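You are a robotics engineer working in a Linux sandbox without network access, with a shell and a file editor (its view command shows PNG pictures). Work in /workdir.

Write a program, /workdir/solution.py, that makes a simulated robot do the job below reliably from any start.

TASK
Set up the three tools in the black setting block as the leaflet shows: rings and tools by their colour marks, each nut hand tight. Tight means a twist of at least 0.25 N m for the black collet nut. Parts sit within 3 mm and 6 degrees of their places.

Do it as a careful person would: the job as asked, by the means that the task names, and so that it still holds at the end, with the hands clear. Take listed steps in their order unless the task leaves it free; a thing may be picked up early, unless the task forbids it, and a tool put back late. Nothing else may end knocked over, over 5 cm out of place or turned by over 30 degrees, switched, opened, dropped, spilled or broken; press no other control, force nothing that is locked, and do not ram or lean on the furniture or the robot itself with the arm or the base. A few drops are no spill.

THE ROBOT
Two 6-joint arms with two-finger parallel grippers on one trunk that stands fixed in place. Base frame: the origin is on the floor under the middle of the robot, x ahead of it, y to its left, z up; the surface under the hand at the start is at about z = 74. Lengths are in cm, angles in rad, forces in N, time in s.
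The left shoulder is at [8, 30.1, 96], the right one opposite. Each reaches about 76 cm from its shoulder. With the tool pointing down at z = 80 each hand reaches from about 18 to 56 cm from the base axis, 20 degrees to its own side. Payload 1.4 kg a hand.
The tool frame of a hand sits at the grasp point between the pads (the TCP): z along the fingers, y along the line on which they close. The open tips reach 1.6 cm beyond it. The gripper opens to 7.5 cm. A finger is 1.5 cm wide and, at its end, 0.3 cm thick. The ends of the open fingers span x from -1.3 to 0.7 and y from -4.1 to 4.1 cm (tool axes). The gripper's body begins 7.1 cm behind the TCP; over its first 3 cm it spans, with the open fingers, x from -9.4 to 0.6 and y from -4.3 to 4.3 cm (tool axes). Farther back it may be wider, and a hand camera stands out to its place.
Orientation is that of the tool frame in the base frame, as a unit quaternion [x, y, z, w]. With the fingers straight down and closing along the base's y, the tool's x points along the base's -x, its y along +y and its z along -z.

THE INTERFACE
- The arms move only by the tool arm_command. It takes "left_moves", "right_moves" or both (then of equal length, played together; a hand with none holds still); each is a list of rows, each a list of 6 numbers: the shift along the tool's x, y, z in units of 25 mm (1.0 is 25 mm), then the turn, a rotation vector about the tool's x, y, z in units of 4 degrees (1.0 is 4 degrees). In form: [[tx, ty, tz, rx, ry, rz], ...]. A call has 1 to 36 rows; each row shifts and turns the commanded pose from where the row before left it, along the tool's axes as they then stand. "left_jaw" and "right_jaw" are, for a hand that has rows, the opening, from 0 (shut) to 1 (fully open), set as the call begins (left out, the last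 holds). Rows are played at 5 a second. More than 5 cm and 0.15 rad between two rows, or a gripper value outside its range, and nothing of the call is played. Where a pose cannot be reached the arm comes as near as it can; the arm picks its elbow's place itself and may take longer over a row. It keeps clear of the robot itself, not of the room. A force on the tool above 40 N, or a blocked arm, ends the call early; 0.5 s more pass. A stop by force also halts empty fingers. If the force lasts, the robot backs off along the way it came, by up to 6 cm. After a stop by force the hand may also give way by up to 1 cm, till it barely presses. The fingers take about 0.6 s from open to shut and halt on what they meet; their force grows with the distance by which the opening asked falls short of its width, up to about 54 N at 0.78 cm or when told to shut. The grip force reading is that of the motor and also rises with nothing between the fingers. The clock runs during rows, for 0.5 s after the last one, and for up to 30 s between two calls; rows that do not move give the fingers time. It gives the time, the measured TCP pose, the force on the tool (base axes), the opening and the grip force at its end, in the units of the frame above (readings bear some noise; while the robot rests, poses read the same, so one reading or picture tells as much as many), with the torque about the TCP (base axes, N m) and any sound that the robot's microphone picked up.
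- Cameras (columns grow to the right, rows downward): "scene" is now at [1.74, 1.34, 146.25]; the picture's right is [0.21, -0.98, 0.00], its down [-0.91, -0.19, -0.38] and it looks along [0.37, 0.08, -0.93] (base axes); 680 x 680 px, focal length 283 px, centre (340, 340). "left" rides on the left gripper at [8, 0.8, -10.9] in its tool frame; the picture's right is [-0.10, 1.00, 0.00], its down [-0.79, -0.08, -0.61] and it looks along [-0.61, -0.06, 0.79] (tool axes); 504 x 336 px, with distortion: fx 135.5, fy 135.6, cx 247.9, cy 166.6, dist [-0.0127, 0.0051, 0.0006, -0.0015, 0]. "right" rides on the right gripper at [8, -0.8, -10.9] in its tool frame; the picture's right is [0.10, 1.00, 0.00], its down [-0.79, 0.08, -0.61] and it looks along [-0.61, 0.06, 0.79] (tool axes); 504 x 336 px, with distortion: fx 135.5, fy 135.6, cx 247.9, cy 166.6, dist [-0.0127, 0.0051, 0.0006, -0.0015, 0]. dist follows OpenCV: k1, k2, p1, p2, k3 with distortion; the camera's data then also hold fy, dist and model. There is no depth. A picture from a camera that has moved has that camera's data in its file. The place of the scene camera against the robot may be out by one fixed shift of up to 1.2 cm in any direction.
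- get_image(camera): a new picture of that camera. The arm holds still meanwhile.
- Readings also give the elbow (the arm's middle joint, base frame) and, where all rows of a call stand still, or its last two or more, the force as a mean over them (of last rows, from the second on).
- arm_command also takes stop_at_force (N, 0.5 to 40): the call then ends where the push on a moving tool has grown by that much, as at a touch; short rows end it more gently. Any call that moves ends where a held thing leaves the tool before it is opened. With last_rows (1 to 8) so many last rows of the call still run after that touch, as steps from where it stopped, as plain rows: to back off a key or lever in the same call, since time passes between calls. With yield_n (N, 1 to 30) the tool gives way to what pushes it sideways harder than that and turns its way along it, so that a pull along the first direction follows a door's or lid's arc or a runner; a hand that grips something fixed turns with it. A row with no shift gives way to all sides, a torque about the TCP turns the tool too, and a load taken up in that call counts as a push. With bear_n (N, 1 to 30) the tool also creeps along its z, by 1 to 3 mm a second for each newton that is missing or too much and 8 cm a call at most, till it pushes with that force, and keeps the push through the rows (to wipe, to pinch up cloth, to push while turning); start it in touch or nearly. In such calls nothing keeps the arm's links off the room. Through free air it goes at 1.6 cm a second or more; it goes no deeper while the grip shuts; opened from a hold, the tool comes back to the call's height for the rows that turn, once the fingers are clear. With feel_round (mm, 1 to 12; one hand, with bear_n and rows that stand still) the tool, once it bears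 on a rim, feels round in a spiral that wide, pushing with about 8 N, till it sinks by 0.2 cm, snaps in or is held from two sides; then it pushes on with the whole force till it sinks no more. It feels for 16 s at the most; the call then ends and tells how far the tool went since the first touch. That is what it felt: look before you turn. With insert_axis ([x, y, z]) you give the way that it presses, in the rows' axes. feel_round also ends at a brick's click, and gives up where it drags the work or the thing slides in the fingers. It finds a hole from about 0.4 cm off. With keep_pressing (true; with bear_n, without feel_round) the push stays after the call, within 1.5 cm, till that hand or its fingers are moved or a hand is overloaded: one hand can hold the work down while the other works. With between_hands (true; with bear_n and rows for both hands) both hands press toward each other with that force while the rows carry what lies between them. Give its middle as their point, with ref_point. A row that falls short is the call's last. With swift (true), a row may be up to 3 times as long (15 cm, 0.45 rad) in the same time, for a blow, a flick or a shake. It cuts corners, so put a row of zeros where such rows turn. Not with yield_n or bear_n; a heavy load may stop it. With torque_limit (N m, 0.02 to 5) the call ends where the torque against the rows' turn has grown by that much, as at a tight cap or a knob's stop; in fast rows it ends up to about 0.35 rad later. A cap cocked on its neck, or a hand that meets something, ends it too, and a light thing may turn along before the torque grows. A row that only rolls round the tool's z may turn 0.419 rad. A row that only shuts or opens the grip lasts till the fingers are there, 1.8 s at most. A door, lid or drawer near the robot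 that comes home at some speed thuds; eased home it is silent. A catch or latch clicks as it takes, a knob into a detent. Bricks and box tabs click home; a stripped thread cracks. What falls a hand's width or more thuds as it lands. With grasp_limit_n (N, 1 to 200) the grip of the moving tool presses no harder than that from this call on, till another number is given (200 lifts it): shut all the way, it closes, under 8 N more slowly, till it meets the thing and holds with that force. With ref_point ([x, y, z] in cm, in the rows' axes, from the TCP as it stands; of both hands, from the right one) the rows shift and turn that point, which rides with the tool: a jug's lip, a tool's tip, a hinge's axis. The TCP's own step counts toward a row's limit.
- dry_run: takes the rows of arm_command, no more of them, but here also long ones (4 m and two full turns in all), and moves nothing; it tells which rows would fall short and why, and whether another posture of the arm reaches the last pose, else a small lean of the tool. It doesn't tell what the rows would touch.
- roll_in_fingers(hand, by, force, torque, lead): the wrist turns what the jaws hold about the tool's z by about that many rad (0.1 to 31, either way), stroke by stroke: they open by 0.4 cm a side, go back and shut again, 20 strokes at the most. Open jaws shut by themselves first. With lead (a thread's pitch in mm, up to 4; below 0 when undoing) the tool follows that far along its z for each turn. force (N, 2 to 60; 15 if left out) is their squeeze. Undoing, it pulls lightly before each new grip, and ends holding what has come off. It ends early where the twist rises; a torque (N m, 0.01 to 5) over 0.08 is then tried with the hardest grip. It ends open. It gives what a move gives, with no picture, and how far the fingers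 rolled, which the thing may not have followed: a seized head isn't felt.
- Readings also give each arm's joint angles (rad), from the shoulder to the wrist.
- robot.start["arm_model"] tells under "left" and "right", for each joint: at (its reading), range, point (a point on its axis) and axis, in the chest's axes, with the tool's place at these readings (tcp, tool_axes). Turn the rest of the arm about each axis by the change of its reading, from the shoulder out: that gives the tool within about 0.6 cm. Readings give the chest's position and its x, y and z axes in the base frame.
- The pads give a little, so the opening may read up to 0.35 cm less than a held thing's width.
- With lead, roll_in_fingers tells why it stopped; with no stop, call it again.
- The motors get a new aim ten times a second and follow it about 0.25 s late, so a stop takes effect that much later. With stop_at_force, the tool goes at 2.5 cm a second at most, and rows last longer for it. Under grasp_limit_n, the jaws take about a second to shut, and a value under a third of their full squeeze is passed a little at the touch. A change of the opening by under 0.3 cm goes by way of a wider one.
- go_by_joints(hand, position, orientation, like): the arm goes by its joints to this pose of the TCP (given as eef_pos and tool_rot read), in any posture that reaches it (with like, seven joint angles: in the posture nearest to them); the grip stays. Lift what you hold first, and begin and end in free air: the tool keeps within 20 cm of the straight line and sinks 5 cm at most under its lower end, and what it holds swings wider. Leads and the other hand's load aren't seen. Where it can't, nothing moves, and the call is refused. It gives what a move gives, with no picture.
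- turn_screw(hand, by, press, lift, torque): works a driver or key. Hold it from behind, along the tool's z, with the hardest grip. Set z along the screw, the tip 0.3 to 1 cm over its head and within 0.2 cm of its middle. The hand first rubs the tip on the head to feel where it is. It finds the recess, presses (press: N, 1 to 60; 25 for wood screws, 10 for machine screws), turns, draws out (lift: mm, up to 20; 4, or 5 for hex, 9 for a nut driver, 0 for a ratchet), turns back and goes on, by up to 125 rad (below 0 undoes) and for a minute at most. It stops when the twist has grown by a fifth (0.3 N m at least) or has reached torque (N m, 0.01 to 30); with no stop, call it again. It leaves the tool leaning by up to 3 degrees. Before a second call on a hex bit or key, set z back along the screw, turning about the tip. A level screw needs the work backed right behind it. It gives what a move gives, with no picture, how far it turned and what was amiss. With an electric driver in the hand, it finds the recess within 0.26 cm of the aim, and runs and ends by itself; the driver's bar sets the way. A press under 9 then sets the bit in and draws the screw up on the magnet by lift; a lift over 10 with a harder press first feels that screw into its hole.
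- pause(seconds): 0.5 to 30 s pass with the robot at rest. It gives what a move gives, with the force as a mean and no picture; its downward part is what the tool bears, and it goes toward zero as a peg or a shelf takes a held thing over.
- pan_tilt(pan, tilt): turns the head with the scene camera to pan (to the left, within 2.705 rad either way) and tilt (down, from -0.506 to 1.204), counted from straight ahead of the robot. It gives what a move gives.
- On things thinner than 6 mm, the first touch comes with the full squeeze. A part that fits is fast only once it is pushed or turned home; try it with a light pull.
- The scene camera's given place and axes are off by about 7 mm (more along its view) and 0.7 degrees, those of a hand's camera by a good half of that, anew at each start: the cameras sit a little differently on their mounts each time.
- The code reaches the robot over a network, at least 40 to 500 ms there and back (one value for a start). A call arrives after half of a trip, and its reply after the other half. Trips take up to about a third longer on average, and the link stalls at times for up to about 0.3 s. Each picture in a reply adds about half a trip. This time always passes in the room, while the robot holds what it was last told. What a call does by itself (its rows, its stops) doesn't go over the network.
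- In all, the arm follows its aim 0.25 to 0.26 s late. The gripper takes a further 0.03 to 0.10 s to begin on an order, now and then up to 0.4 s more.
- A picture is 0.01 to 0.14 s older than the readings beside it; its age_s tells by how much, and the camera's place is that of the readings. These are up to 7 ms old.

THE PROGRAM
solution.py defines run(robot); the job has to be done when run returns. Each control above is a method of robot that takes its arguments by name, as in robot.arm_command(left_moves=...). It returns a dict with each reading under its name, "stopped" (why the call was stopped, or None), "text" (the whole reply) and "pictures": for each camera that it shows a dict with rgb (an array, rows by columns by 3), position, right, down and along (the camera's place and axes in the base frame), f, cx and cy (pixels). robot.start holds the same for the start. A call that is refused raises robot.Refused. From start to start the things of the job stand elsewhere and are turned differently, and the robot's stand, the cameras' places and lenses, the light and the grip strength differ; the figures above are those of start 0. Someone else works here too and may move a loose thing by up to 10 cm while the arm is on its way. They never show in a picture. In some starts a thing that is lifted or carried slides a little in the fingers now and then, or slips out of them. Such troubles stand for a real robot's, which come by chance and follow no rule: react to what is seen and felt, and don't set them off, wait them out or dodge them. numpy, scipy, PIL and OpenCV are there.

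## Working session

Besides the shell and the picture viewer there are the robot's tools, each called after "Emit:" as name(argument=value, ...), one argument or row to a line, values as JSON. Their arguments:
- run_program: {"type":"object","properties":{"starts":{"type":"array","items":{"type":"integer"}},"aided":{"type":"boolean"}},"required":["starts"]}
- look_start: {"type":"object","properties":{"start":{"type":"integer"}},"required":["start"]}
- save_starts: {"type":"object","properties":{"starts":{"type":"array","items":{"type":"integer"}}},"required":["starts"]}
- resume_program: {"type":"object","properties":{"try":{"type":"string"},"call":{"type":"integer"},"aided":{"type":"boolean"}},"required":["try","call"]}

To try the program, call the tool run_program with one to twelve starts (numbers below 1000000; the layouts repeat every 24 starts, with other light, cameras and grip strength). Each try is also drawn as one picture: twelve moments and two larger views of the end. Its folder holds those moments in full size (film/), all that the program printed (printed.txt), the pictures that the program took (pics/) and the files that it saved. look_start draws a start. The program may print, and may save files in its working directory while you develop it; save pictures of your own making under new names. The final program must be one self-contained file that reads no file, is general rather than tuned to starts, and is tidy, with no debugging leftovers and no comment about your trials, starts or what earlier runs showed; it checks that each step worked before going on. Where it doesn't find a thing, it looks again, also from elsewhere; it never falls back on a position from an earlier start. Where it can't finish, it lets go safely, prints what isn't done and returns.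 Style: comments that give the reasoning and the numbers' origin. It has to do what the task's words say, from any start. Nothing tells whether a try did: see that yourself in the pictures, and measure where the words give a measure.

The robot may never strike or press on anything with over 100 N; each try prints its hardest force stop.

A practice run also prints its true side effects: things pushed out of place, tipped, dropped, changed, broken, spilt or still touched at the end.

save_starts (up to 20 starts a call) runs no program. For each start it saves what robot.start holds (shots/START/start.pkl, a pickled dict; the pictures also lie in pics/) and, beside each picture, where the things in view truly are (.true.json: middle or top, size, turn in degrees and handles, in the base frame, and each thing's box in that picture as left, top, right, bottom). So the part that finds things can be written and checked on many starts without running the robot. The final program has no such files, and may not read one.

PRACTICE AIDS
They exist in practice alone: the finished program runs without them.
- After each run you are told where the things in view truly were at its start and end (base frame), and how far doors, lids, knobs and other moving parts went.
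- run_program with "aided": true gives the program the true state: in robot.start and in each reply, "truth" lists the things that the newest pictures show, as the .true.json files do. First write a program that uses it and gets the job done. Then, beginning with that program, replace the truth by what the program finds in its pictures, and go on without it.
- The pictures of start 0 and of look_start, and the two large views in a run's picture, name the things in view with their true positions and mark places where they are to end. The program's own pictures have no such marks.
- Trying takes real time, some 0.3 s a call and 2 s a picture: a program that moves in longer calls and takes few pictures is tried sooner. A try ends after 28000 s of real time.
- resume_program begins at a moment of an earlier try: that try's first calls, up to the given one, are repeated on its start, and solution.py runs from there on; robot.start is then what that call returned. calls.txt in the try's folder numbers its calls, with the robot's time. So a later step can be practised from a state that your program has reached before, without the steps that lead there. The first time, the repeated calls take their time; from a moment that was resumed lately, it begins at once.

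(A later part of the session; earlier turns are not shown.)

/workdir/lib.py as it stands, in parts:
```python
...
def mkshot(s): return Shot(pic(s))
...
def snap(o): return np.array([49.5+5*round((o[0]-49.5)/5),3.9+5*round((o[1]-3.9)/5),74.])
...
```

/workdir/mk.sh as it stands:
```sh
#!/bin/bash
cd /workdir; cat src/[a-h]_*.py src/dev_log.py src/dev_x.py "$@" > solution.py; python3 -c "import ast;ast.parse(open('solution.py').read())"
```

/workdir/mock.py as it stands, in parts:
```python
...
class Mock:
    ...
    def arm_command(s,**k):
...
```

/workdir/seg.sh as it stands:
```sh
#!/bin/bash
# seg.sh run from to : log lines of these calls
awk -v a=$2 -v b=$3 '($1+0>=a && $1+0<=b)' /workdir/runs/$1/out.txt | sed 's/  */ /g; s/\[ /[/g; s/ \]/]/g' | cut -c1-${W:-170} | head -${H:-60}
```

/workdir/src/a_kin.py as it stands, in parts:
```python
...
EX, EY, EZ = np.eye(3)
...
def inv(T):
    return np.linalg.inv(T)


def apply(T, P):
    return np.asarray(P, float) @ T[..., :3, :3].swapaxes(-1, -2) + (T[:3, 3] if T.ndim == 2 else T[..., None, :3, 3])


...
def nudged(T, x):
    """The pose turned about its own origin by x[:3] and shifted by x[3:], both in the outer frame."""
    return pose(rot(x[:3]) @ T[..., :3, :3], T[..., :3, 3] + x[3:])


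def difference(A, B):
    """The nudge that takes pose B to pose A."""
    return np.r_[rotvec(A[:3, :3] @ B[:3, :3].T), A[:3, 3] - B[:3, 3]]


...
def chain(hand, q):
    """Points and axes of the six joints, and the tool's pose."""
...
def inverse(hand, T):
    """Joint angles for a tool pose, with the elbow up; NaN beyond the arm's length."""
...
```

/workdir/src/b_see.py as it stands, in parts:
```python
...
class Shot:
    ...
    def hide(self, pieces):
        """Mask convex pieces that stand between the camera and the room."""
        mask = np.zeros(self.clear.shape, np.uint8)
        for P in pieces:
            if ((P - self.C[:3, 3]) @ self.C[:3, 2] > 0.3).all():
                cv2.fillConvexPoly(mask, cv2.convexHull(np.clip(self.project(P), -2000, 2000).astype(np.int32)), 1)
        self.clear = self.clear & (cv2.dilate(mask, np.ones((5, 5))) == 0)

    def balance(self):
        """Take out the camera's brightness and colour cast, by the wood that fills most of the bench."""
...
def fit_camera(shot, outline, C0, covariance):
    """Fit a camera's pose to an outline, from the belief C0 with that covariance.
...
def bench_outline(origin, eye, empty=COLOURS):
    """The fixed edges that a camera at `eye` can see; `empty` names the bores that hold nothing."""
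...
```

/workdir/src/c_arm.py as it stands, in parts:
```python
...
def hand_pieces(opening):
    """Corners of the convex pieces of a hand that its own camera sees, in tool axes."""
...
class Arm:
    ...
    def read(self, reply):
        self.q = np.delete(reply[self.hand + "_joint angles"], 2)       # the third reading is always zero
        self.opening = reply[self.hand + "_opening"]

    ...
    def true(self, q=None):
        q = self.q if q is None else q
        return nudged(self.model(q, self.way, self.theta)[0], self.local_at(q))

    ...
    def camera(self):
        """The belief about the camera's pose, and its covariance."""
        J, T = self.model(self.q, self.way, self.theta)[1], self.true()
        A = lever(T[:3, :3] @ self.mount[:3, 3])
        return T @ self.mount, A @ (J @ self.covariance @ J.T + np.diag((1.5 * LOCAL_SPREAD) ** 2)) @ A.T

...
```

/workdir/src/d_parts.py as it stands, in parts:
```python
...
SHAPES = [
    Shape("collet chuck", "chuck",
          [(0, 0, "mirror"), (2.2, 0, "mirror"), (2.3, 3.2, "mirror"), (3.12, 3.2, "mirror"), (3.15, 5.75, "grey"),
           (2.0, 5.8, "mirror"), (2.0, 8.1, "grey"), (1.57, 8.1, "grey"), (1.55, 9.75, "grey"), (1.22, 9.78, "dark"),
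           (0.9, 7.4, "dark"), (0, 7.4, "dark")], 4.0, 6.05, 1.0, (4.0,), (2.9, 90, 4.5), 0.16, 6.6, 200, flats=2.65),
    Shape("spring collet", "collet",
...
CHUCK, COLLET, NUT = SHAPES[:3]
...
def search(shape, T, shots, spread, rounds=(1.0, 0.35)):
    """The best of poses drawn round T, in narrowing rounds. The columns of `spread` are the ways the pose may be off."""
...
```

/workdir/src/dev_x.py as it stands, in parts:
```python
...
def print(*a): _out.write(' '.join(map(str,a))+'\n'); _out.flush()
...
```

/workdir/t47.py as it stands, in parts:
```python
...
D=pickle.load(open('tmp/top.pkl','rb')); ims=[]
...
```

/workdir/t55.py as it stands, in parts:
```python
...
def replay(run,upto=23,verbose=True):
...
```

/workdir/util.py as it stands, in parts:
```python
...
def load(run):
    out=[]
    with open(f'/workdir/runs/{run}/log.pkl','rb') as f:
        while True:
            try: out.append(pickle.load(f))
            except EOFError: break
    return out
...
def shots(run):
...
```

Emit:
resume_program(
  try="027_start159",
  call=15,
)

```text
start 159: the program crashed; ended at 44 s after 27 calls; force stops 0; side effects: none; picture: runs/028_start159/film.png
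truly, at the start (base frame, cm): bare collet chuck middle [47.7, 28.7, 78.9], turned 103.0 degrees; red marker ring middle [43.4, 18.9, 74.7], turned -93.0 degrees; spring collet middle [42.8, -26.2, 75.7], turned -127.0 degrees; twist drill middle [65.9, -29.6, 80.2], turned 0.0 degrees; bare collet chuck middle [48.7, -5.6, 78.9], turned -172.0 degrees; yellow marker ring middle [52.0, 20.8, 74.7], turned 91.0 degrees; spring collet middle [50.2, -12.8, 75.7], turned 153.0 degrees; countersink middle [72.5, -31.3, 78.3], turned -79.0 degrees; bare collet chuck middle [68.3, 8.3, 78.9], turned -95.0 degrees; green marker ring middle [51.6, 38.0, 74.7], turned 21.0 degrees; spring collet middle [46.7, -37.4, 75.7], turned -53.0 degrees; edge finder middle [65.9, -24.1, 80.1], turned 0.0 degrees; black collet nut middle [44.6, 3.0, 75.2], turned -155.0 degrees; black collet nut middle [40.8, -10.1, 75.2], turned 62.0 degrees; black collet nut middle [43.8, -18.2, 75.2], turned -171.0 degrees; brass bush middle [43.9, -54.1, 75.0], turned -90.0 degrees
truly, at the end (base frame, cm): bare collet chuck middle [47.7, 28.7, 78.9], turned 103.0 degrees; red marker ring middle [43.4, 18.9, 74.7], turned -93.0 degrees; spring collet middle [42.8, -26.2, 75.7], turned -127.0 degrees; twist drill middle [65.9, -29.6, 80.2], turned 0.0 degrees; bare collet chuck middle [48.7, -5.6, 78.9], turned -172.0 degrees; yellow marker ring middle [52.0, 20.8, 74.7], turned 91.0 degrees; spring collet middle [50.2, -12.8, 75.7], turned 153.0 degrees; countersink middle [72.5, -31.3, 78.3], turned -79.0 degrees; bare collet chuck middle [68.3, 8.3, 78.9], turned -95.0 degrees; green marker ring middle [51.6, 38.0, 74.7], turned 21.0 degrees; spring collet middle [46.7, -37.4, 75.7], turned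 -53.0 degrees; edge finder middle [65.9, -24.1, 80.1], turned 0.0 degrees; black collet nut middle [44.6, 3.0, 75.2], turned -155.0 degrees; black collet nut middle [40.8, -10.1, 75.2], turned 62.0 degrees; black collet nut middle [43.8, -18.2, 75.2], turned -171.0 degrees; spacer middle [52.9, -54.1, 74.8], turned -90.0 degrees
Traceback (most recent call last):
  File "solution.py", line 1954, in run
    _say('END cpu %.0f mem %d'%(_time.process_time(),_res.getrusage(0).ru_maxrss/1000)); _print('ended')
    ~~~~^^^^^^^^^^^^^^^^^^^^^^^^^^^^^^^^^^^^^^^^^^^^^^^^^^^^^^^^^^^^^^^^^^^^^^^^^^^^^^^
  File "solution.py", line 1886, in _say
    def _say(*a): print('%4d %6.1f'%(_J.robot.n,_J.reply['time']),*a)
                                     ^^^^^^^^
AttributeError: 'NoneType' object has no attribute 'robot'
```

```bash
cd /workdir; cat > t57.py <<'E'
from t55 import *
np.set_printoptions(precision=1)
o,out,arms=replay('027_start159',verbose=False); a=arms['left']; a.way=np.zeros(6); lines=open('runs/028_start159/out.txt').read().split('\n')
S=[s for s in shots('028_start159') if s['cam']=='left' and s['n']>0]
for s,l in zip(S,lines):
    a.read(s['last']); sh=mkshot(s); sh.C=a.camera()[0]; sh.hide(apply(a.true(),P) for P in hand_pieces(a.opening)); sh.balance(); ax=chain('left',a.q)[1][1]; best=[]
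    for j in (-7,-3,0):
        C0=nudged(sh.C,np.r_[np.radians(j)*ax,0,0,-j*.3]); x,cov,share=fit_camera(sh,bench_outline(o,C0[:3,3]),C0,np.diag([.03]*3+[1.5]*3)**2); best.append((share,nudged(C0,x)))
    share,C=max(best,key=lambda b:b[0]); d=difference(C@inv(a.mount),a.true()); print(l[:130],'| %.2f pitch %.1f'%(share,np.degrees(d[:3]@ax)),d[3:])
E
python3 t57.py
```

```text
1 start 23.4 [50.12, 8.77, 98.82] [0.463, 0.876, 0.0, 0.524, 1.417, 1.663, 0.183] [6.2, -3.8, 2.7] | 0.85 pitch -7.2 [ 1.6 -1.   3.8]
5 wait 26.6 [50.3, 8.72, 98.72] [0.463, 0.876, 0.0, 0.531, 1.407, 1.663, 0.183] [4.9, -3.1, 3.6] | 0.86 pitch 0.2 [-0.2 -0.  -0.2]
7 up 28.1 [49.66, 9.05, 99.51] [0.463, 0.967, 0.0, 0.312, 1.562, 1.663, 0.183] [3.7, -1.4, 0.1] | 0.88 pitch -4.6 [ 1.  -0.6  2.3]
9 down 29.7 [50.66, 8.56, 99.96] [0.463, 0.834, 0.0, 0.562, 1.367, 1.663, 0.183] [-7.1, 3.5, -4.6] | 0.85 pitch 1.2 [-0.8  0.4 -1. ]
11 down 31.3 [50.91, 8.61, 97.04] [0.459, 0.846, 0.0, 0.656, 1.299, 1.663, 0.185] [-6.3, 2.8, -2.5] | 0.85 pitch 0.4 [-0.2 -0.  -0.1]
13 side 32.9 [52.06, 12.83, 96.2] [0.372, 0.81, 0.0, 0.757, 1.25, 1.646, 0.113] [1.8, -1.2, -0.8] | 0.83 pitch 0.1 [-0.1  0.  -0. ]
15 side 34.5 [53.16, 16.65, 96.72] [0.288, 0.789, 0.0, 0.771, 1.243, 1.618, 0.035] [3.0, -1.6, 0.0] | 0.85 pitch -0.0 [-0.2 -0.  -0.1]
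17 back 36.1 [51.92, 12.85, 96.75] [0.37, 0.789, 0.0, 0.773, 1.241, 1.632, 0.099] [-2.6, 1.2, -1.7] | 0.88 pitch 0.4 [0.  0.2 0. ]
19 back 37.7 [51.14, 8.97, 98.04] [0.45, 0.824, 0.0, 0.661, 1.29, 1.66, 0.176] [-0.1, 1.0, 1.3] | 0.83 pitch 0.6 [ 0.1  0.1 -0.1]
21 in 39.3 [47.29, 10.19, 95.37] [0.464, 0.595, 0.0, 1.152, 1.059, 1.665, 0.19] [-6.3, 2.9, -2.9] | 0.82 pitch 3.2 [-1.1  0.8 -1.4]
23 in 40.9 [44.18, 10.85, 93.98] [0.483, 0.461, 0.0, 1.412, 0.935, 1.672, 0.208] [4.1, -0.2, 1.3] | 0.81 pitch 0.3 [-0.3  0.3  0.1]
25 out 42.5 [47.18, 9.62, 95.7] [0.478, 0.588, 0.0, 1.152, 1.054, 1.672, 0.208] [-4.2, 2.3, -1.3] | 0.82 pitch 0.6 [-0.1 -0.   0.1]
27 out 44.1 [51.07, 8.89, 96.94] [0.456, 0.852, 0.0, 0.649, 1.304, 1.672, 0.19] [6.8, -3.4, 2.7] | 0.85 pitch -2.5 [ 0.9 -0.5  1.5]
```

```bash
cd /workdir; sed -i "s/^    _say('END cpu/    _J and _say('END cpu/" src/dev_x.py; cat > src/exp14.py <<'E'

def _run(robot):
    r=robot.start; Z=[[0]*6]
    def pic(tag,r,n):
        for i in range(n):
            p=robot.get_image(camera='left')['pictures']['left']; print(robot.n,tag,r['time'],np.round(p['position'],2),p['age_s'],r['left_joint angles'][1:5])
    pic('start',r,6); r=robot.pause(seconds=.5); pic('wait',r,1)
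    for z in (0,2,4):
      for name,row in (('in',[.8,0,0,0,0,0]),('out',[-.8,0,0,0,0,0])):
        pic(name+str(z),robot.arm_command(left_moves=[row]*3+Z*z),4 if z==0 else 2)
E
./mk.sh src/exp14.py; sed -i 's/028_start159/029_start159/g; s/a.read(s\[.last.\]);/a.q=inverse("left",s["C"]@M);/; s/^S=/st=load("027_start159")[0][3]; M=inv(shots("027_start159")[[s["cam"] for s in shots("027_start159")].index("left")]["C"])@Tof(st,"left")\nS=/' t57.py
```

```text
(no output)
```

Emit:
resume_program(
  try="027_start159",
  call=15,
)

```text
start 159: the program ran to its end; ended at 38 s after 30 calls; force stops 0; side effects: none; picture: runs/029_start159/film.png
truly, at the start (base frame, cm): bare collet chuck middle [47.7, 28.7, 78.9], turned 103.0 degrees; red marker ring middle [43.4, 18.9, 74.7], turned -93.0 degrees; spring collet middle [42.8, -26.2, 75.7], turned -127.0 degrees; twist drill middle [65.9, -29.6, 80.2], turned 0.0 degrees; bare collet chuck middle [48.7, -5.6, 78.9], turned -172.0 degrees; yellow marker ring middle [52.0, 20.8, 74.7], turned 91.0 degrees; spring collet middle [50.2, -12.8, 75.7], turned 153.0 degrees; countersink middle [72.5, -31.3, 78.3], turned -79.0 degrees; bare collet chuck middle [68.3, 8.3, 78.9], turned -95.0 degrees; green marker ring middle [51.6, 38.0, 74.7], turned 21.0 degrees; spring collet middle [46.7, -37.4, 75.7], turned -53.0 degrees; edge finder middle [65.9, -24.1, 80.1], turned 0.0 degrees; black collet nut middle [44.6, 3.0, 75.2], turned -155.0 degrees; black collet nut middle [40.8, -10.1, 75.2], turned 62.0 degrees; black collet nut middle [43.8, -18.2, 75.2], turned -171.0 degrees; brass bush middle [43.9, -54.1, 75.0], turned -90.0 degrees
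truly, at the end (base frame, cm): bare collet chuck middle [47.7, 28.7, 78.9], turned 103.0 degrees; red marker ring middle [43.4, 18.9, 74.7], turned -93.0 degrees; spring collet middle [42.8, -26.2, 75.7], turned -127.0 degrees; twist drill middle [65.9, -29.6, 80.2], turned 0.0 degrees; bare collet chuck middle [48.7, -5.6, 78.9], turned -172.0 degrees; yellow marker ring middle [52.0, 20.8, 74.7], turned 91.0 degrees; spring collet middle [50.2, -12.8, 75.7], turned 153.0 degrees; countersink middle [72.5, -31.3, 78.3], turned -79.0 degrees; bare collet chuck middle [68.3, 8.3, 78.9], turned -95.0 degrees; green marker ring middle [51.6, 38.0, 74.7], turned 21.0 degrees; spring collet middle [46.7, -37.4, 75.7], turned -53.0 degrees; edge finder middle [65.9, -24.1, 80.1], turned 0.0 degrees; black collet nut middle [44.6, 3.0, 75.2], turned -155.0 degrees; black collet nut middle [40.8, -10.1, 75.2], turned 62.0 degrees; black collet nut middle [43.8, -18.2, 75.2], turned -171.0 degrees; spacer middle [52.9, -54.1, 74.8], turned -90.0 degrees
ended
```

```bash
cd /workdir; python3 t57.py
```

```text
1 start 23.4 [ 39.76  12.25 106.45] 0.039 [0.876, 0.0, 0.524, 1.417] | 0.88 pitch -6.7 [ 1.4 -1.   3.8]
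2 start 23.4 [ 39.8   12.23 106.43] 0.042 [0.876, 0.0, 0.524, 1.417] | 0.84 pitch -6.0 [ 1.2 -0.9  3.3]
3 start 23.4 [ 39.8   12.23 106.42] 0.035 [0.876, 0.0, 0.524, 1.417] | 0.86 pitch -5.0 [ 1.  -0.8  2.7]
4 start 23.4 [ 39.81  12.22 106.42] 0.035 [0.876, 0.0, 0.524, 1.417] | 0.86 pitch -3.8 [ 0.8 -0.6  2.1]
5 start 23.4 [ 39.81  12.23 106.42] 0.015 [0.876, 0.0, 0.524, 1.417] | 0.86 pitch -2.6 [ 0.5 -0.5  1.4]
6 start 23.4 [ 39.81  12.22 106.42] 0.018 [0.876, 0.0, 0.524, 1.417] | 0.86 pitch -1.8 [ 0.2 -0.3  0.9]
8 wait 25.6 [ 39.77  12.25 106.32] 0.03 [0.876, 0.0, 0.529, 1.407] | 0.86 pitch 0.3 [-0.3 -0.1 -0.2]
10 in0 27.1 [ 34.77  14.02 104.24] 0.018 [0.499, 0.0, 1.241, 1.044] | 0.36 pitch 3.7 [0.3 0.9 1.8]
11 in0 27.1 [ 34.46  14.18 104.43] 0.021 [0.499, 0.0, 1.241, 1.044] | 0.39 pitch 2.4 [-3.7  1.7  1.8]
12 in0 27.1 [ 34.46  14.19 104.32] 0.044 [0.499, 0.0, 1.241, 1.044] | 0.38 pitch 2.8 [-3.9  2.   1.7]
13 in0 27.1 [ 34.44  14.21 104.16] 0.047 [0.499, 0.0, 1.241, 1.044] | 0.37 pitch 2.5 [-3.8  1.8  2. ]
15 out0 29.1 [ 39.61  12.05 106.44] 0.035 [0.883, 0.0, 0.504, 1.428] | 0.87 pitch -3.2 [ 1.3 -0.9  2.6]
16 out0 29.1 [ 39.78  11.99 106.09] 0.028 [0.883, 0.0, 0.504, 1.428] | 0.85 pitch -4.5 [ 1.2 -0.9  3. ]
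17 out0 29.1 [ 39.9   11.9  105.55] 0.022 [0.883, 0.0, 0.504, 1.428] | 0.86 pitch -5.2 [ 1.4 -0.9  3.4]
18 out0 29.1 [ 39.9   11.92 105.35] 0.025 [0.883, 0.0, 0.504, 1.428] | 0.86 pitch -6.0 [ 1.5 -1.   3.7]
20 in2 31.4 [ 34.23  14.08 104.6 ] 0.026 [0.463, 0.0, 1.274, 1.035] | 0.79 pitch 2.3 [-1.3  0.8 -1.9]
21 in2 31.4 [ 34.23  14.08 104.59] 0.039 [0.463, 0.0, 1.274, 1.035] | 0.80 pitch 3.4 [-1.2  0.7 -2.2]
23 out2 33.3 [ 39.84  12.25 105.5 ] 0.04 [0.901, 0.0, 0.517, 1.426] | 0.85 pitch -6.6 [ 1.5 -1.   4. ]
24 out2 33.3 [ 39.8   12.26 105.58] 0.033 [0.901, 0.0, 0.517, 1.426] | 0.86 pitch -7.0 [ 1.7 -1.   4.2]
26 in4 35.7 [ 34.19  14.36 104.33] 0.03 [0.471, 0.0, 1.279, 1.04] | 0.80 pitch 2.5 [-0.9  0.6 -1.1]
27 in4 35.7 [ 34.17  14.37 104.33] 0.023 [0.471, 0.0, 1.279, 1.04] | 0.82 pitch 1.4 [-0.5  0.4 -0.6]
29 out4 38.0 [ 39.89  12.22 105.58] 0.021 [0.874, 0.0, 0.569, 1.386] | 0.85 pitch -4.0 [ 1.  -0.6  2.3]
30 out4 38.0 [ 39.9   12.21 105.57] 0.047 [0.874, 0.0, 0.569, 1.386] | 0.86 pitch -3.1 [ 0.9 -0.6  1.9]
```

```bash
cd /workdir; sed -n 108,135p src/a_kin.py; cat > t56.py <<'E'
from lib import *
np.set_printoptions(precision=1,floatmode='fixed')
run=sys.argv[1]; h=sys.argv[2]; L=load(run); R={n:r for n,name,k,r in L if name!='note'}; o=None
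for n,name,k,r in L:
    if name=='note' and h in k.get('arms',{}) and int(sys.argv[3])<=n<=int(sys.argv[4]):
        a=k['arms'][h]; c=inverse(h,a['aim']); tr=''
        if a['held']:
            sh=next(s for s in SHAPES if s.name==a['held']); m=apply(a['T']@a['hold'],sh.height/2*EZ)+snap(k['origin'])-k['origin']; t=min(R[n]['truth'],key=lambda t:np.linalg.norm(t['centre']-m)); tr=t['centre']-m
        print(n,'%.1f'%R[n]['time'],'q',np.degrees(a['q'][1:4]),'cmd-q',np.degrees(c-a['q'])[:4],'bias',np.degrees(a['bias'][1:4]),'F',np.array(R[n][h+'_wrist_force']),'true-est',tr)
E
python3 t56.py 027_start159 left 29 70
```

```text
    return points, axes, pose(R, p5 + HAND * R[..., 2] + CRANK * R[..., 0])


def forward(hand, q):
    return chain(hand, q)[2]


def inverse(hand, T):
    """Joint angles for a tool pose, with the elbow up; NaN beyond the arm's length."""
    s, R = SIDE[hand], T[..., :3, :3]
    x, y, z = np.moveaxis(T[..., :3, 3] - HAND * R[..., 2] - CRANK * R[..., 0] - SHOULDER[hand], -1, 0)
    heading = np.arctan2(y, x)
    L = about(2, -heading) @ R
    swing, pitch = np.arcsin(np.clip(L[..., 1, 2], -1, 1)), np.arctan2(-L[..., 2, 2], L[..., 0, 2])
    r, h = np.hypot(x, y) - 2.0 - WRIST * np.cos(pitch), z + WRIST * np.sin(pitch)
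    c = (r * r + h * h - UPPER ** 2 - FORE ** 2) / (2 * UPPER * FORE)
    bend = np.arccos(np.where(np.abs(c) <= 1, c, np.nan))
    lift, elbow = np.arctan2(r, h) - np.arctan2(FORE * np.sin(bend), UPPER + FORE * c), bend + FORE_RISE
    X = about(2, -swing) @ about(1, -pitch) @ L
    return np.stack([-s * heading, lift, elbow, pitch + np.pi / 2 - lift - elbow,
                     np.pi / 2 + s * swing, -s * np.arctan2(X[..., 2, 1], X[..., 1, 1])], axis=-1)


def leeway(q):
    """How far a posture is from the nearest joint's end or a straight elbow (rad); negative where out of reach."""
    low = np.maximum(Q_LOW, (-9, -9, FORE_RISE + 0.15, -9, 0.25, -9))   # the wrist, too, whips round near its ends
    high = np.minimum(Q_HIGH, (9, 9, 2.65, 9, np.pi - 0.25, 9))         # folded further, the arm meets its shoulder
    return np.nan_to_num(np.minimum(q - low, high - q).min(axis=-1), nan=-1.0)
29 61.1 q [60.1 54.2 44.1] cmd-q [-0.4  1.1 -0.3 -0.0] bias [ 0.6 -0.6  0.3] F [-2.3  0.9  1.4] true-est 
30 63.4 q [62.5 42.2 57.5] cmd-q [-0.3 -3.9 -2.4 -2.4] bias [ 0.6 -0.6  0.3] F [-2.9  2.5 -8.2] true-est [-0.4  0.4 -0.2]
31 68.7 q [60.2 40.1 59.5] cmd-q [-0.5 -2.2 -0.2 -4.6] bias [-0.0  0.5 -1.6] F [-0.8  0.4 -6.0] true-est [-0.9  0.4 -0.2]
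32 70.7 q [59.8 41.6 56.9] cmd-q [-0.4 -3.4 -0.4 -4.7] bias [-0.3  0.4 -1.8] F [-2.3  0.1 -7.7] true-est [-0.9  0.3 -0.3]
34 72.7 q [62.2 37.0 57.1] cmd-q [-0.3 -1.9 -1.0 -5.2] bias [-0.3  0.4 -1.8] F [-1.1  0.1 -5.4] true-est [-0.2  0.3  0.1]
35 74.8 q [61.4 41.0 54.3] cmd-q [-0.4 -2.1 -3.2 -2.9] bias [ 0.6 -1.7 -0.5] F [-2.6  0.4 -7.5] true-est [-0.2  0.3  0.1]
36 76.8 q [62.8 38.7 55.9] cmd-q [-0.4 -2.4 -3.2 -2.2] bias [ 0.5 -1.9  0.1] F [-2.8  0.4 -8.3] true-est [-0.3  0.3 -0.1]
37 79.0 q [63.4 36.8 56.7] cmd-q [-0.3 -3.0 -1.5 -2.3] bias [ 0.0 -0.8  0.1] F [11.0 -4.9 -6.1] true-est [-0.7  0.5 -0.5]
38 81.2 q [62.7 38.4 56.2] cmd-q [-0.3 -2.8 -1.8 -2.5] bias [ 0.1 -0.9  0.0] F [10.9 -4.3 -4.9] true-est [-0.4  0.3 -0.3]
39 82.8 q [61.4 42.1 53.6] cmd-q [-0.4 -1.8 -1.5 -3.7] bias [ 0.1 -0.9  0.0] F [ 1.7 -0.7 -6.3] true-est [0.1 0.3 0.1]
40 84.2 q [65.9 32.8 60.9] cmd-q [-0.4 -3.7 -0.8 -4.0] bias [ 0.1 -0.9  0.0] F [10.4 -4.0 -7.2] true-est [0.1 0.2 1.1]
41 86.2 q [64.7 34.8 58.1] cmd-q [-0.4 -3.3 -1.2 -3.2] bias [-0.2 -0.4 -0.5] F [ 1.1 -0.7 -6.9] true-est [-0.6  0.3 -0.2]
42 88.2 q [64.7 34.9 58.0] cmd-q [-0.4 -3.7 -0.7 -3.6] bias [-0.5  0.0 -0.9] F [ 1.6 -0.7 -6.7] true-est [-0.6  0.4 -0.1]
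43 90.2 q [63.5 36.3 57.3] cmd-q [-0.3 -2.8 -1.7 -3.4] bias [ 0.1 -0.6 -0.8] F [-4.7  1.0 -7.3] true-est [-0.5  0.4 -0.1]
44 92.3 q [64.8 34.0 58.9] cmd-q [-0.3 -3.6 -0.1 -4.3] bias [-0.5  0.5 -1.4] F [ 2.5 -1.6 -5.9] true-est [-0.7  0.4 -0.1]
45 93.9 q [61.1 42.4 53.2] cmd-q [-0.2 -0.9 -2.7 -3.9] bias [-0.5  0.5 -1.4] F [-5.7  2.3 -5.5] true-est [-0.2  0.3 -0.0]
46 95.3 q [61.3 40.6 55.9] cmd-q [ 0.2 -3.3 -0.5 -2.7] bias [-0.5  0.5 -1.4] F [ 0.8  0.6 -6.5] true-est [-0.1  0.7 -0.0]
47 97.3 q [61.2 41.3 54.9] cmd-q [-0.3 -3.3 -0.6 -4.2] bias [-0.3  0.2 -1.4] F [-5.4  1.3 -7.5] true-est [-0.1  0.2  0.1]
48 99.3 q [60.9 42.1 54.2] cmd-q [-0.4 -3.0 -1.7 -3.6] bias [-0.0 -0.7 -0.9] F [ 0.2 -0.1 -7.2] true-est [-0.0  0.3  0.1]
49 100.9 q [60.6 44.2 51.5] cmd-q [-0.3 -2.1 -1.0 -3.9] bias [-0.0 -0.7 -0.9] F [-1.4  0.0 -5.7] true-est [0.0 0.1 0.3]
50 102.4 q [63.3 36.7 58.0] cmd-q [-0.4 -3.6 -0.1 -4.0] bias [-0.0 -0.7 -0.9] F [ 3.1 -1.1 -6.9] true-est [-0.5  0.4  0.0]
51 104.5 q [62.2 40.2 54.9] cmd-q [-0.4 -3.4 -2.0 -3.3] bias [-0.3 -1.0 -0.6] F [-9.8  2.3 -8.7] true-est [-0.2  0.3  0.1]
52 106.5 q [62.6 38.5 56.6] cmd-q [-0.4 -3.9 -0.5 -3.9] bias [-0.8  0.1 -1.2] F [ 2.9 -1.2 -5.7] true-est [-0.2  0.3  0.0]
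53 108.5 q [62.5 38.9 56.1] cmd-q [-0.4 -4.4  0.3 -4.8] bias [-1.1  0.8 -1.8] F [ 1.2 -0.6 -7.3] true-est [-0.3  0.3 -0.0]
54 110.3 q [60.3 44.3 51.4] cmd-q [-0.3 -2.9 -0.3 -4.5] bias [-1.1  0.8 -1.8] F [ 3.7 -0.9 -6.0] true-est [0.1 0.2 0.0]
55 111.7 q [65.9 32.3 61.6] cmd-q [ 0.3 -5.4  2.2 -6.6] bias [-1.1  0.8 -1.8] F [ 9.1 -3.0 -5.0] true-est [1.1 0.2 2.2]
56 113.7 q [62.6 39.2 55.3] cmd-q [-0.5 -3.4 -2.4 -3.0] bias [-0.4 -1.1 -0.5] F [-1.9  0.2 -8.8] true-est [-0.3  0.3 -0.1]
57 115.7 q [64.5 34.0 59.2] cmd-q [-0.5 -4.5  0.6 -4.7] bias [-1.2  0.9 -1.7] F [ 0.9 -0.2 -7.5] true-est [-0.6  0.4 -0.1]
58 117.7 q [62.9 37.3 56.8] cmd-q [-0.4 -3.7 -0.4 -4.4] bias [-0.6  0.4 -1.6] F [-2.1  0.9 -7.6] true-est [-0.4  0.3 -0.1]
59 119.8 q [62.3 37.9 55.0] cmd-q [-0.4 -2.6 -1.5 -1.8] bias [ 0.3 -0.5  0.3] F [ 0.9 -0.3 -6.4] true-est [-1.2  0.6 -1.1]
60 121.8 q [62.6 40.5 54.1] cmd-q [-0.3 -1.6 -1.0 -3.1] bias [ 0.3 -0.5  0.3] F [-2.8  1.1 -6.2] true-est [-0.1  0.4  0.2]
61 123.2 q [68.7 29.5 64.3] cmd-q [-0.3 -4.8 -0.5 -5.5] bias [ 0.3 -0.5  0.3] F [-0.4 -0.9 -7.1] true-est [ 1.2 -0.2  2.9]
62 125.2 q [67.5 28.6 60.7] cmd-q [ 0.1 -4.3  2.3 -3.8] bias [-1.0  2.2 -0.9] F [ 2.2 -0.5 -5.9] true-est [-1.4  1.2 -0.4]
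63 127.2 q [63.6 36.7 57.0] cmd-q [ 0.1 -1.9 -2.6 -1.7] bias [ 0.8 -1.1  0.5] F [-9.8  4.3 -9.4] true-est [-0.5  0.8 -0.1]
64 129.2 q [66.8 31.8 61.2] cmd-q [ 0.1 -3.2 -1.6 -3.4] bias [-0.0 -0.7 -0.7] F [ 3.8 -0.5 -7.7] true-est [0.1 0.5 2.1]
65 131.3 q [66.4 30.5 60.2] cmd-q [ 0.1 -3.6  0.1 -4.6] bias [-0.4  0.6 -1.6] F [-10.6   4.2  -6.6] true-est [-1.1  1.0  0.0]
66 133.1 q [62.3 38.9 54.0] cmd-q [-0.1 -0.7 -1.8 -3.6] bias [-0.4  0.6 -1.6] F [-13.2   5.1  -5.9] true-est [-1.1  0.9 -0.8]
67 134.7 q [59.9 45.2 51.3] cmd-q [ 0.4 -3.2 -2.5 -1.5] bias [-0.4  0.6 -1.6] F [-3.6  1.3 -7.9] true-est [0.1 0.7 0.1]
68 136.7 q [60.0 44.5 52.7] cmd-q [-0.3 -3.3 -1.2 -3.4] bias [-0.3 -0.3 -0.9] F [ 2.3 -0.5 -6.7] true-est [0.0 0.2 0.1]
69 138.7 q [60.2 43.0 54.3] cmd-q [-0.2 -3.6 -0.7 -3.4] bias [-0.5  0.0 -0.8] F [ 8.1 -3.0 -6.8] true-est [0.1 0.2 0.0]
70 140.8 q [60.2 43.4 53.7] cmd-q [-0.2 -3.6 -0.7 -3.4] bias [-0.5  0.0 -0.8] F [ 6.3 -2.4 -6.7] true-est [0.1 0.2 0.1]
```

```bash
cd /workdir; cat > t58.py <<'E'
from lib import *
np.set_printoptions(precision=2,floatmode='fixed'); D=[]
for run in sorted(os.listdir('runs')):
    if not '023'<=run<'028': continue
    L=load(run); R={n:r for n,name,k,r in L if name!='note'}; prev=None
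    for n,name,k,r in L:
        if name=='note' and 'arms' in k and k['origin'] is not None:
          for h,a in k['arms'].items():
            if a['held'] and k['free'] and R[n].get('truth'):
                sh=next(s for s in SHAPES if s.name==a['held']); m=apply(a['T']@a['hold'],sh.height/2*EZ)+snap(k['origin'])-k['origin']; t=min(R[n]['truth'],key=lambda t:np.linalg.norm(t['centre']-m)); e=t['centre']-m
                if prev and prev[0]==h and n-prev[1]==1 and np.linalg.norm(prev[3]-m)<1.2 and np.abs(prev[4]-a['hold']).max()<1e-6: D.append((run,h,np.degrees(a['q'][2]),np.linalg.norm(e-prev[2]),sh is CHUCK))
                prev=(h,n,e,m,a['hold'])
for lo,hi in((0,35),(35,40),(40,45),(45,50),(50,60),(60,180)):
  for ch in(1,0):
    d=[x for x in D if lo<=x[2]<hi and x[4]==ch]
    if d: print(lo,hi,'chuck' if ch else 'light',len(d),np.percentile([x[3] for x in d],[50,90,100]),sorted({x[0][:3]+x[0][9:]+x[1][0] for x in d if x[3]>.45}), len({x[:2] for x in d}))
E
python3 t58.py; for r in runs/027*; do echo -n "${r#runs/} crept: "; grep -a "crept" $r/out.txt | awk '{c[$4]++} END{printf "%d %d %d %d\n",c[1],c[2],c[3],c[4]}'; done
```

```text
0 35 chuck 5 [0.18 1.52 2.30] ['027159l'] 2
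35 40 chuck 17 [0.20 1.14 1.35] ['027159l'] 4
35 40 light 3 [0.10 0.12 0.13] [] 3
40 45 chuck 36 [0.11 0.19 0.24] [] 10
40 45 light 27 [0.10 0.19 0.34] [] 16
45 50 chuck 42 [0.13 0.18 0.34] [] 9
45 50 light 56 [0.10 0.19 0.32] [] 14
50 60 chuck 32 [0.12 0.27 0.33] [] 12
50 60 light 176 [0.10 0.17 0.25] [] 23
60 180 chuck 106 [0.11 0.18 0.24] [] 21
60 180 light 347 [0.09 0.17 0.27] [] 21
027_start150 crept: 6 7 5 9
027_start153 crept: 7 5 9 3
027_start154 crept: 12 9 3 10
027_start156 crept: 8 11 6 16
027_start157 crept: 7 1 4 7
027_start158 crept: 8 10 8 6
027_start159 crept: 2 1 2 8
027_start161 crept: 6 10 7 7
```

```bash
cd /workdir; H=75 W=165 ./seg.sh 027_start156 20 153 | grep -v "crept [12]"
```

```text
 23 37.5 SURVEY origin [59. 8. 74.] lacking [] lying [] cpu 10 mem 361
 23 37.5 FETCH spring collet [68.17 5.96 74.] left lean 48 head -0 cost 10.9 -> [45.2 -12.6] 
 27 59.8 locate share 0.48 [-0.08 0.24 -0.] [0.23 0.39 0.14]
 27 59.8 seen score 0.99 moved [-0.25 0.03 0.] true-est [0.18 -0.09 0.] tilt 0/0
 29 62.9 seen score 1.04 moved [-0.26 0.03 0.] true-est [0.19 -0.09 0.] tilt 0/0
 31 67.8 at grasp [0.01 0.14 -0.25]
 35 77.8 lifted op 2.35 true-est [0.24 0.1 -0.03] tilt 2/0
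 38 84.6 inhand score 0.51 d [-0.01 0.01 0.03] swing 0.2 true-est [0.09 -0.27 -0.13] tilt 1/1
 39 88.0 down cmd -0.10 foot [-0.16 0.03 0.26] F [-0.1 -0.3 1.8] true-est [0.15 -0.32 -0.06] tilt 2/0
 42 93.0 PUT true-est [-0.2 -0.2 0.] tilt 0/0
 42 93.0 FETCH collet chuck [59.73 49.21 74.] left lean 33 head 53 cost 0.3 -> yellow 
 45 103.3 seen score 0.00 moved [0.55 -0.12 0.] true-est [-6.79 -0.09 0.01] tilt 0/0 dyaw -2
 47 106.2 seen score 0.02 moved [0.5 0.2 0.] true-est [-6.74 -0.4 0.01] tilt 0/0 dyaw -2
 48 109.1 WITHDRAW head pan, tilt: [-0.002, 0.998] []
 52 117.6 locate share 0.85 [-0.74 0.48 0.25] [-0.55 -0.39 0.41]
 70 147.1 SURVEY origin [59. 8. 74.] lacking [] lying [] cpu 23 mem 361
 70 147.1 FETCH collet chuck [53.49 48.88 74.] left lean 30 head 70 cost 0.2 -> yellow 
 74 172.3 seen score 4.19 moved [0.09 -0.05 0.] true-est [-0.08 0.17 0.01] tilt 0/0 dyaw -1
 75 175.3 at grasp [0.17 -0.04 0.23]
 78 182.7 lifted op 3.93 true-est [-0.27 0.15 -0.18] tilt 1/1 dyaw -1
 81 191.3 inhand score 1.21 d [0.06 -0.03 -0.05] swing -0.5 true-est [0.03 0.04 0.03] tilt 1/0 dyaw -1
 86 202.8 crept 4 [-0.01 -0.14 -0.07]
 87 204.7 down cmd 2.00 foot [0.01 0.02 2.08] F [1.7 -0.9 -5.] true-est [-0.01 -0.03 0.13] tilt 1/0 dyaw -1
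 88 206.8 down cmd -0.10 foot [-0.02 -0.01 0.4] F [-2.3 0.4 -3.7] true-est [0.01 0. 0.11] tilt 1/0 dyaw -1
 89 208.3 down cmd -0.50 foot [-0.08 -0.07 -0.05] F [1.3 -0.3 -4.] true-est [0.05 0.06 0.06] tilt 1/0 dyaw -1
 92 213.4 PUT true-est [-0.1 0. 0.01] tilt 0/0 dyaw -1
 93 213.4 standing collet chuck dz -0.03 score 0.52
 93 213.4 FETCH collet chuck [51.23 30.65 74.] left lean 39 head 30 cost 0.4 -> green 
 96 221.3 seen score 3.42 moved [0.08 -0.13 0.] true-est [-0.11 0.18 0.01] tilt 0/0 dyaw -0
 97 224.3 at grasp [0.09 -0.12 0.04]
 99 228.2 lifted op 3.93 true-est [-0.13 0.06 -0.21] tilt 1/1 dyaw -1
 102 235.8 inhand score 1.05 d [0.07 -0.04 -0.14] swing -0.6 true-est [-0.06 0.03 0.07] tilt 1/0 dyaw 0
 106 244.9 crept 3 [0.01 0.08 0.04]
 107 246.8 down cmd 2.00 foot [-0.13 -0.09 1.78] F [0.6 0.4 -5.7] true-est [0.09 0.08 0.03] tilt 1/0 dyaw -0
 108 248.9 down cmd -0.10 foot [-0.08 -0.06 -0.02] F [-6.2 3.3 -4.9] true-est [0.05 -0.05 0.13] tilt 1/0 dyaw -0
 111 253.9 PUT true-est [-0.1 -0. 0.01] tilt 0/0 dyaw 0
 112 253.9 standing collet chuck dz -0.02 score 0.42
 112 253.9 FETCH collet chuck [74.58 36.36 74.] left lean 63 head 30 cost 2.8 -> red 
 115 262.0 seen score 1.61 moved [-0.07 -0.14 0.] true-est [0.2 0.18 0.01] tilt 0/0 dyaw -4
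 116 265.1 at grasp [0.1 -0.02 -0.03]
 118 269.1 lifted op 3.92 true-est [-0.03 0.31 -0.46] tilt 3/2 dyaw -4
 122 280.0 inhand score 0.67 d [-0.28 1.42 -1.43] swing 12.6 true-est [0.13 -0.74 1.36] tilt 0/13 dyaw -3
 122 280.0 WITHDRAW head pan, tilt: [-0.002, 0.998] []
 126 292.1 inhand score 0.42 d [-0.02 -0.01 0.01] swing 0.1 true-est [0.18 0.32 1.53] tilt 13/0 dyaw -4
 127 296.4 down cmd -0.10 foot [-0.25 -0.07 -0.49] F [0.5 0.6 -6.3] true-est [0.17 0.36 1.4] tilt 12/1 dyaw -4
 130 301.5 PUT true-est [0.3 0.68 0.01] tilt 0/0 dyaw -4
 134 310.8 locate share 0.90 [-0.74 0.37 0.23] [-0.52 -0.41 0.47]
 152 339.2 SURVEY origin [59. 8. 74.] lacking [] lying [('countersink', array([63.08, -12.21, 74.55]))] cpu 32 mem 361
 152 339.2 FETCH collet chuck [74.68 36.86 74.] left lean 60 head 26 cost 2.6 -> red 
```

```bash
cd /workdir; cat > tr.py <<'E'
"""tr.py RUN name : when the true place of the things with this name changed"""
from lib import *
last={}; 
for n,name,k,r in load(sys.argv[1]):
    now=sorted((tuple(t['centre']),t['tilt']) for t in r.get('truth') or [] if sys.argv[2] in t['name'])
    new=[x for x in now if not any(np.linalg.norm(np.subtract(x[0],y[0]))<float(sys.argv[3]) and abs(x[1]-y[1])<20 for y in last)]
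    if new: print(n,new,end=' | ')
    if new: last=list(last)+new if len(now)>1 else now
print()
E
python3 tr.py 027_start156 countersink 1.5 | cut -c1-1500;  H=70 W=150 ./seg.sh 027_start156 600 1040 | grep -v "crept\|down cmd\|turn Mz\|locate" | head -50
```

```text
0 [((50.3, -31.2, 78.3), 0)] | 739 [((49.8, -31.4, 81.7), 1)] | 740 [((59.6, 9.0, 91.3), 1)] | 743 [((49.1, -31.2, 83.2), 21)] | 746 [((49.5, -30.9, 78.4), 21)] | 748 [((49.8, -35.3, 75.0), 84)] | 1014 [((48.4, -34.4, 76.0), 90)] | 1015 [((40.2, -7.3, 76.5), 84)] | 1016 [((40.8, -6.7, 78.7), 85)] | 1018 [((40.6, -6.8, 75.0), 85)] | 1020 [((44.6, -13.5, 75.0), 84)] | 
 608 1533.7 PUT true-est [-0.1 0.1 -0.] tilt 0/0
 609 1533.7 standing twist drill dz -0.11 score 0.53
 609 1533.7 FETCH edge finder [66.92 -16.96 74.5] right lean 48 head 10 cost 0.3 -> green 
 613 1549.7 seen score 1.96 moved [0.01 -0.13 0.] true-est [-0.03 0.09 0.] tilt 0/0
 614 1553.0 at grasp [-0.1 0.04 1.01]
 617 1561.2 lifted op 1.69 true-est [0.07 -0.07 -0.1] tilt 2/2
 620 1567.1 inhand score 1.42 d [0.02 0.01 -0.11] swing -0.2 true-est [0.17 0.08 -0.04] tilt 1/0
 653 1636.5 NOTE lower failed
 656 1641.2 inhand score 1.43 d [-0. -0. -0.02] swing 0.0 true-est [0.14 0.01 -0.02] tilt 3/0
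 672 1675.4 PUT true-est [-0.2 0.1 0.] tilt 0/0
 673 1675.4 standing edge finder dz -0.36 score 0.35
 673 1675.4 FETCH countersink [63.08 -12.21 74.55] right lean 43 head 43 cost 20.0 -> [43.21 12.5] NOTE toppled skew -45 slant 40 goal up 0.1
 676 1683.5 seen score 0.70 moved [-0.31 -0.24 0.] true-est [-12.39 -15.47 3.23] tilt 0/83
 678 1686.6 seen score 0.69 moved [0.02 0.38 0.] true-est [-13.17 -16.06 3.23] tilt 0/83
 679 1689.8 WITHDRAW head pan, tilt: [-0.002, 0.998] []
 702 1730.1 SURVEY origin [59. 8. 74.] lacking [] lying [('countersink', array([63.1 , -13.15, 74.55]))] cpu 50 mem 361
 702 1730.1 FETCH countersink [63.1 -13.15 74.55] right lean 43 head 44 cost 20.0 -> [43.21 12.5] NOTE toppled skew -45 slant 40 goal up 0.1
 706 1743.8 seen score 0.69 moved [-0.29 -0.37 0.] true-est [-12.51 -14.39 3.23] tilt 0/83
 708 1746.9 seen score 1.09 moved [0.01 0.29 0.] true-est [-13.08 -15.03 3.23] tilt 0/83
 710 1751.8 at grasp [0.77 -0. 2.67]
 710 1751.8 WITHDRAW head pan, tilt: [-0.002, 0.998] []
 732 1790.7 SURVEY origin [59. 8. 74.] lacking [] lying [] cpu 53 mem 361
 732 1790.7 FETCH countersink [49.88 -32.06 74.] right lean 57 head -20 cost 0.5 -> yellow 
 736 1804.4 seen score 1.52 moved [0.05 0.04 0.] true-est [-0.13 -0.08 0.05] tilt 0/0
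 737 1807.1 at grasp [-0.03 0.06 0.07]
 739 1811.8 lifted op 2.39 true-est [-0.19 0.02 -0.09] tilt 1/1
 742 1820.2 inhand score 0.89 d [2.05 1.17 -0.01] swing -20.8 true-est [-0.58 -0.33 0.01] tilt 1/20
 742 1820.2 WITHDRAW head pan, tilt: [-0.002, 0.998] []
 745 1829.9 inhand score 0.85 d [-0.01 0. 0.02] swing 0.1 true-est [-0.76 0.02 0.21] tilt 20/0
 749 1838.7 PUT true-est [-1.03 -4.88 -3.25] tilt 84/0
 771 1875.5 SURVEY origin [59. 8. 74.] lacking [] lying [('countersink', array([63.58, -20.72, 74.55]))] cpu 57 mem 361
 771 1875.5 FETCH countersink [63.58 -20.72 74.55] right lean 43 head -35 cost 21.1 -> [43.21 12.5] NOTE toppled skew 45 slant 40 goal up 0.1
 775 1889.3 seen score 1.20 moved [-0.1 -0.59 0.] true-est [-13.15 -19.56 -0.07] tilt 84/83
 776 1892.4 at grasp [-0.2 -0.54 0.09]
 779 1901.3 WITHDRAW head pan, tilt: [-0.002, 0.998] [('countersink', [49.4, -36.0, 75.0], 84)]
 801 1940.7 SURVEY origin [59. 8. 74.] lacking [] lying [('countersink', array([63.24, -13.22, 74.55]))] cpu 60 mem 361
 801 1940.7 FETCH countersink [63.24 -13.22 74.55] right lean 43 head 42 cost 20.0 -> [43.21 12.5] NOTE toppled skew -45 slant 40 goal up 0.1
 805 1954.9 seen score 0.64 moved [-0.47 -0.44 0.] true-est [-13.44 -19.05 -0.07] tilt 84/83
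 807 1958.0 seen score 1.01 moved [-0.16 0.32 0.] true-est [-14.1 -19.78 -0.07] tilt 84/83
```

```bash
cd /workdir; grep -a "inhand" runs/02[3-7]*/out.txt | sed 's/runs.//; s/_start/ /; s/.out.txt://' | python3 -c "
import sys,re,numpy as np
N=0
for l in sys.stdin:
    m=re.search(r'score (\S+) d \[(.*?)\] swing (\S+) true-est \[(.*?)\] tilt (\d+)/(\d+)',l)
    if not m: continue
    N+=1; d=np.array(m[2].split(),float); e=np.array(m[4].split(),float)
    if np.linalg.norm(d)>.4 or abs(float(m[3]))>3 or np.linalg.norm(e)>.45 or int(m[5])>4: print(re.sub(' +',' ',l.strip())[:130])
print(N)"; H=70 W=150 ./seg.sh 027_start156 1005 1040 | grep -v "crept\|turn Mz\|locate" | head -20
```

```text
023 72 150 278.9 inhand score 1.73 d [ 0.03 -0. -1.05] swing -0.3 true-est [0.02 0.07 0.12] tilt 1/1
023 77 414 947.3 inhand score 1.47 d [-0.05 -0.02 -0.13] swing 4.2 true-est [ 0.01 -0.07 0.03] tilt 0/4
023 79 85 161.3 inhand score 0.55 d [-0.08 0.15 0.85] swing 1.2 true-est [ 0.19 -0.37 -1.02] tilt 0/1 dyaw 5
023 79 110 208.6 inhand score 0.60 d [-0.03 0.05 0.35] swing 1.0 true-est [-0.32 0.53 -1.43] tilt 2/1 dyaw 13
023 79 126 244.0 inhand score 0.58 d [ 0.02 0.01 -0.12] swing -0.3 true-est [-2.08 -0.45 -2.08] tilt 3/0 dyaw 7
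023 80 136 298.9 inhand score 1.59 d [-0.05 -0.01 -0.02] swing 3.2 true-est [0.09 0.03 0. ] tilt 3/3
023 88 345 774.9 inhand score 1.45 d [-0.02 0.01 -0.15] swing 3.5 true-est [-0.11 0.15 0.23] tilt 0/3
023 94 228 459.2 inhand score 1.06 d [ 0.17 -0.1 -0.07] swing -3.6 true-est [0.03 0.06 0.07] tilt 0/4
023 94 522 1238.9 inhand score 1.37 d [-0.01 0.01 -0.01] swing 0.1 true-est [-0.11 0.15 0.17] tilt 5/0
026 120 105 228.3 inhand score 0.63 d [-0.01 0.02 0.2 ] swing 0.2 true-est [-0.34 0.66 -0.97] tilt 1/0 dyaw -90
026 123 126 252.6 inhand score 0.59 d [-0.25 -0.42 -0.4 ] swing -5.8 true-est [ 0.21 0.58 -0.21] tilt 1/6 dyaw 90
026 123 129 257.2 inhand score 0.51 d [0. 0. 0.02] swing 0.1 true-est [ 0.24 0.54 -0.14] tilt 6/0 dyaw 89
026 128 160 385.9 inhand score 0.82 d [ 0. -0.16 0.08] swing -2.7 true-est [-0.16 0.46 -0.39] tilt 2/3 dyaw -90
026 128 180 442.3 inhand score 1.18 d [ 0.09 -0.02 -0.82] swing -0.7 true-est [ 0.03 -0.07 0.03] tilt 0/1 dyaw 0
026 131 106 224.0 inhand score 0.53 d [-0. 0.01 -0.19] swing -0.1 true-est [-0.03 0.03 -0.09] tilt 90/90 dyaw -39
026 131 126 270.3 inhand score 0.44 d [ 0.01 0.01 -0.06] swing -0.2 true-est [-0.53 -0.61 -0.26] tilt 1/1 dyaw -89
027 150 237 512.5 inhand score 1.67 d [-0.01 0. -0.09] swing 4.7 true-est [-0.09 -0. 0.2 ] tilt 1/5
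027 150 297 712.7 inhand score 1.67 d [ 0.02 -0.01 -0.11] swing 3.8 true-est [-0.04 0.01 0.17] tilt 0/3
027 154 339 721.9 inhand score 1.39 d [-0.06 0.03 0.06] swing 6.8 true-est [ 0.26 -0.04 -0.01] tilt 1/7
027 154 342 726.5 inhand score 1.12 d [ 0. -0. -0.02] swing 0.0 true-est [ 0.24 -0.06 -0.02] tilt 7/1
027 156 122 280.0 inhand score 0.67 d [-0.28 1.42 -1.43] swing 12.6 true-est [ 0.13 -0.74 1.36] tilt 0/13 dyaw -3
027 156 126 292.1 inhand score 0.42 d [-0.02 -0.01 0.01] swing 0.1 true-est [0.18 0.32 1.53] tilt 13/0 dyaw -4
027 156 163 376.4 inhand score 0.35 d [ 0.34 -1.94 -0.97] swing -16.5 true-est [-0.08 0.2 1.01] tilt 1/16 dyaw 2
027 156 166 382.4 inhand score 0.56 d [-0.28 1.6 -1.11] swing 12.0 true-est [ 0.11 -0.54 2.44] tilt 17/12 dyaw 1
027 156 169 388.1 inhand score 0.47 d [-0.01 0.03 0.03] swing 0.1 true-est [ 0.02 -0.17 2.28] tilt 4/0 dyaw 1
027 156 742 1820.2 inhand score 0.89 d [ 2.05 1.17 -0.01] swing -20.8 true-est [-0.58 -0.33 0.01] tilt 1/20
027 156 745 1829.9 inhand score 0.85 d [-0.01 0. 0.02] swing 0.1 true-est [-0.76 0.02 0.21] tilt 20/0
027 1561017 2404.8 inhand score 0.26 d [-0.01 -0. -0.05] swing 0.1 true-est [-1.33 1.16 -0.15] tilt 85/84
027 158 265 570.3 inhand score 1.18 d [0. 0. 0.05] swing 0.0 true-est [-0.01 0.1 0.04] tilt 82/82
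027 158 282 617.6 inhand score 0.88 d [-0.33 0.19 -0.02] swing 6.6 true-est [0.16 0.04 0.2 ] tilt 2/6
027 158 285 622.9 inhand score 0.69 d [ 0. -0. -0.15] swing -0.0 true-est [0.13 0.01 0.3 ] tilt 6/1
027 158 588 1479.2 inhand score 1.08 d [-0.27 -0.22 -2.08] swing 3.1 true-est [-0.04 0.01 -0.52] tilt 3/4
027 159 119 246.9 inhand score 1.17 d [ 0.04 -0.01 -0.47] swing 0.3 true-est [0.13 0.1 0.14] tilt 1/3 dyaw 0
027 161 33 68.2 inhand score 1.14 d [ 0.17 -0. -0.48] swing -0.7 true-est [0.01 0.05 0.03] tilt 0/1 dyaw -5
027 161 73 150.0 inhand score 0.33 d [ 0.05 0.02 -0.03] swing -0.4 true-est [ 0.42 0.2 -0.35] tilt 1/0 dyaw 3
027 161 235 470.6 inhand score 0.85 d [ 0.29 -0.1 0.04] swing -5.2 true-est [-0.09 -0.01 0.11] tilt 0/5
027 161 253 507.1 inhand score 1.52 d [ 0.04 -0.01 -0.52] swing 3.2 true-est [ 0.02 -0.05 0.01] tilt 1/4
243
1007 2380.7 seen score 1.66 moved [0.07 -0.31 0.] true-est [-0.18 0.05 -0.07] tilt 84/83
1008 2383.4 at grasp [-0.18 -0.01 1.28]
1014 2397.2 lifted op 2.39 true-est [-1.5 -0.83 -0.16] tilt 90/90
1017 2404.8 inhand score 0.26 d [-0.01 -0. -0.05] swing 0.1 true-est [-1.33 1.16 -0.15] tilt 85/84
1018 2408.4 down cmd -0.10 foot [-0.12 0.06 0.06] F [-1.1 -0.4 1.8] true-est [-1.38 1.23 -0.13] tilt 85/83
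1021 2414.1 PUT true-est [2.5 -5.4 -0.07] tilt 84/83
1021 2414.1 FETCH countersink [45.5 -7.39 74.55] left lean 23 head -158 cost 0.8 -> yellow NOTE toppled skew 0 slant 60 goal up 1.0
1026 2434.0 seen score 0.03 moved [-1.07 -0.06 0.] true-est [3.24 -4.71 -0.07] tilt 84/83
1028 2437.1 seen score 0.00 moved [0. 0. 0.] true-est [2.5 -5.4 -0.07] tilt 84/83
1029 2440.2 WITHDRAW head pan, tilt: [-0.002, 0.998] [('countersink', [44.6, -13.5, 75.0], 84)]
1034 2456.7 END cpu 91 mem 361
```

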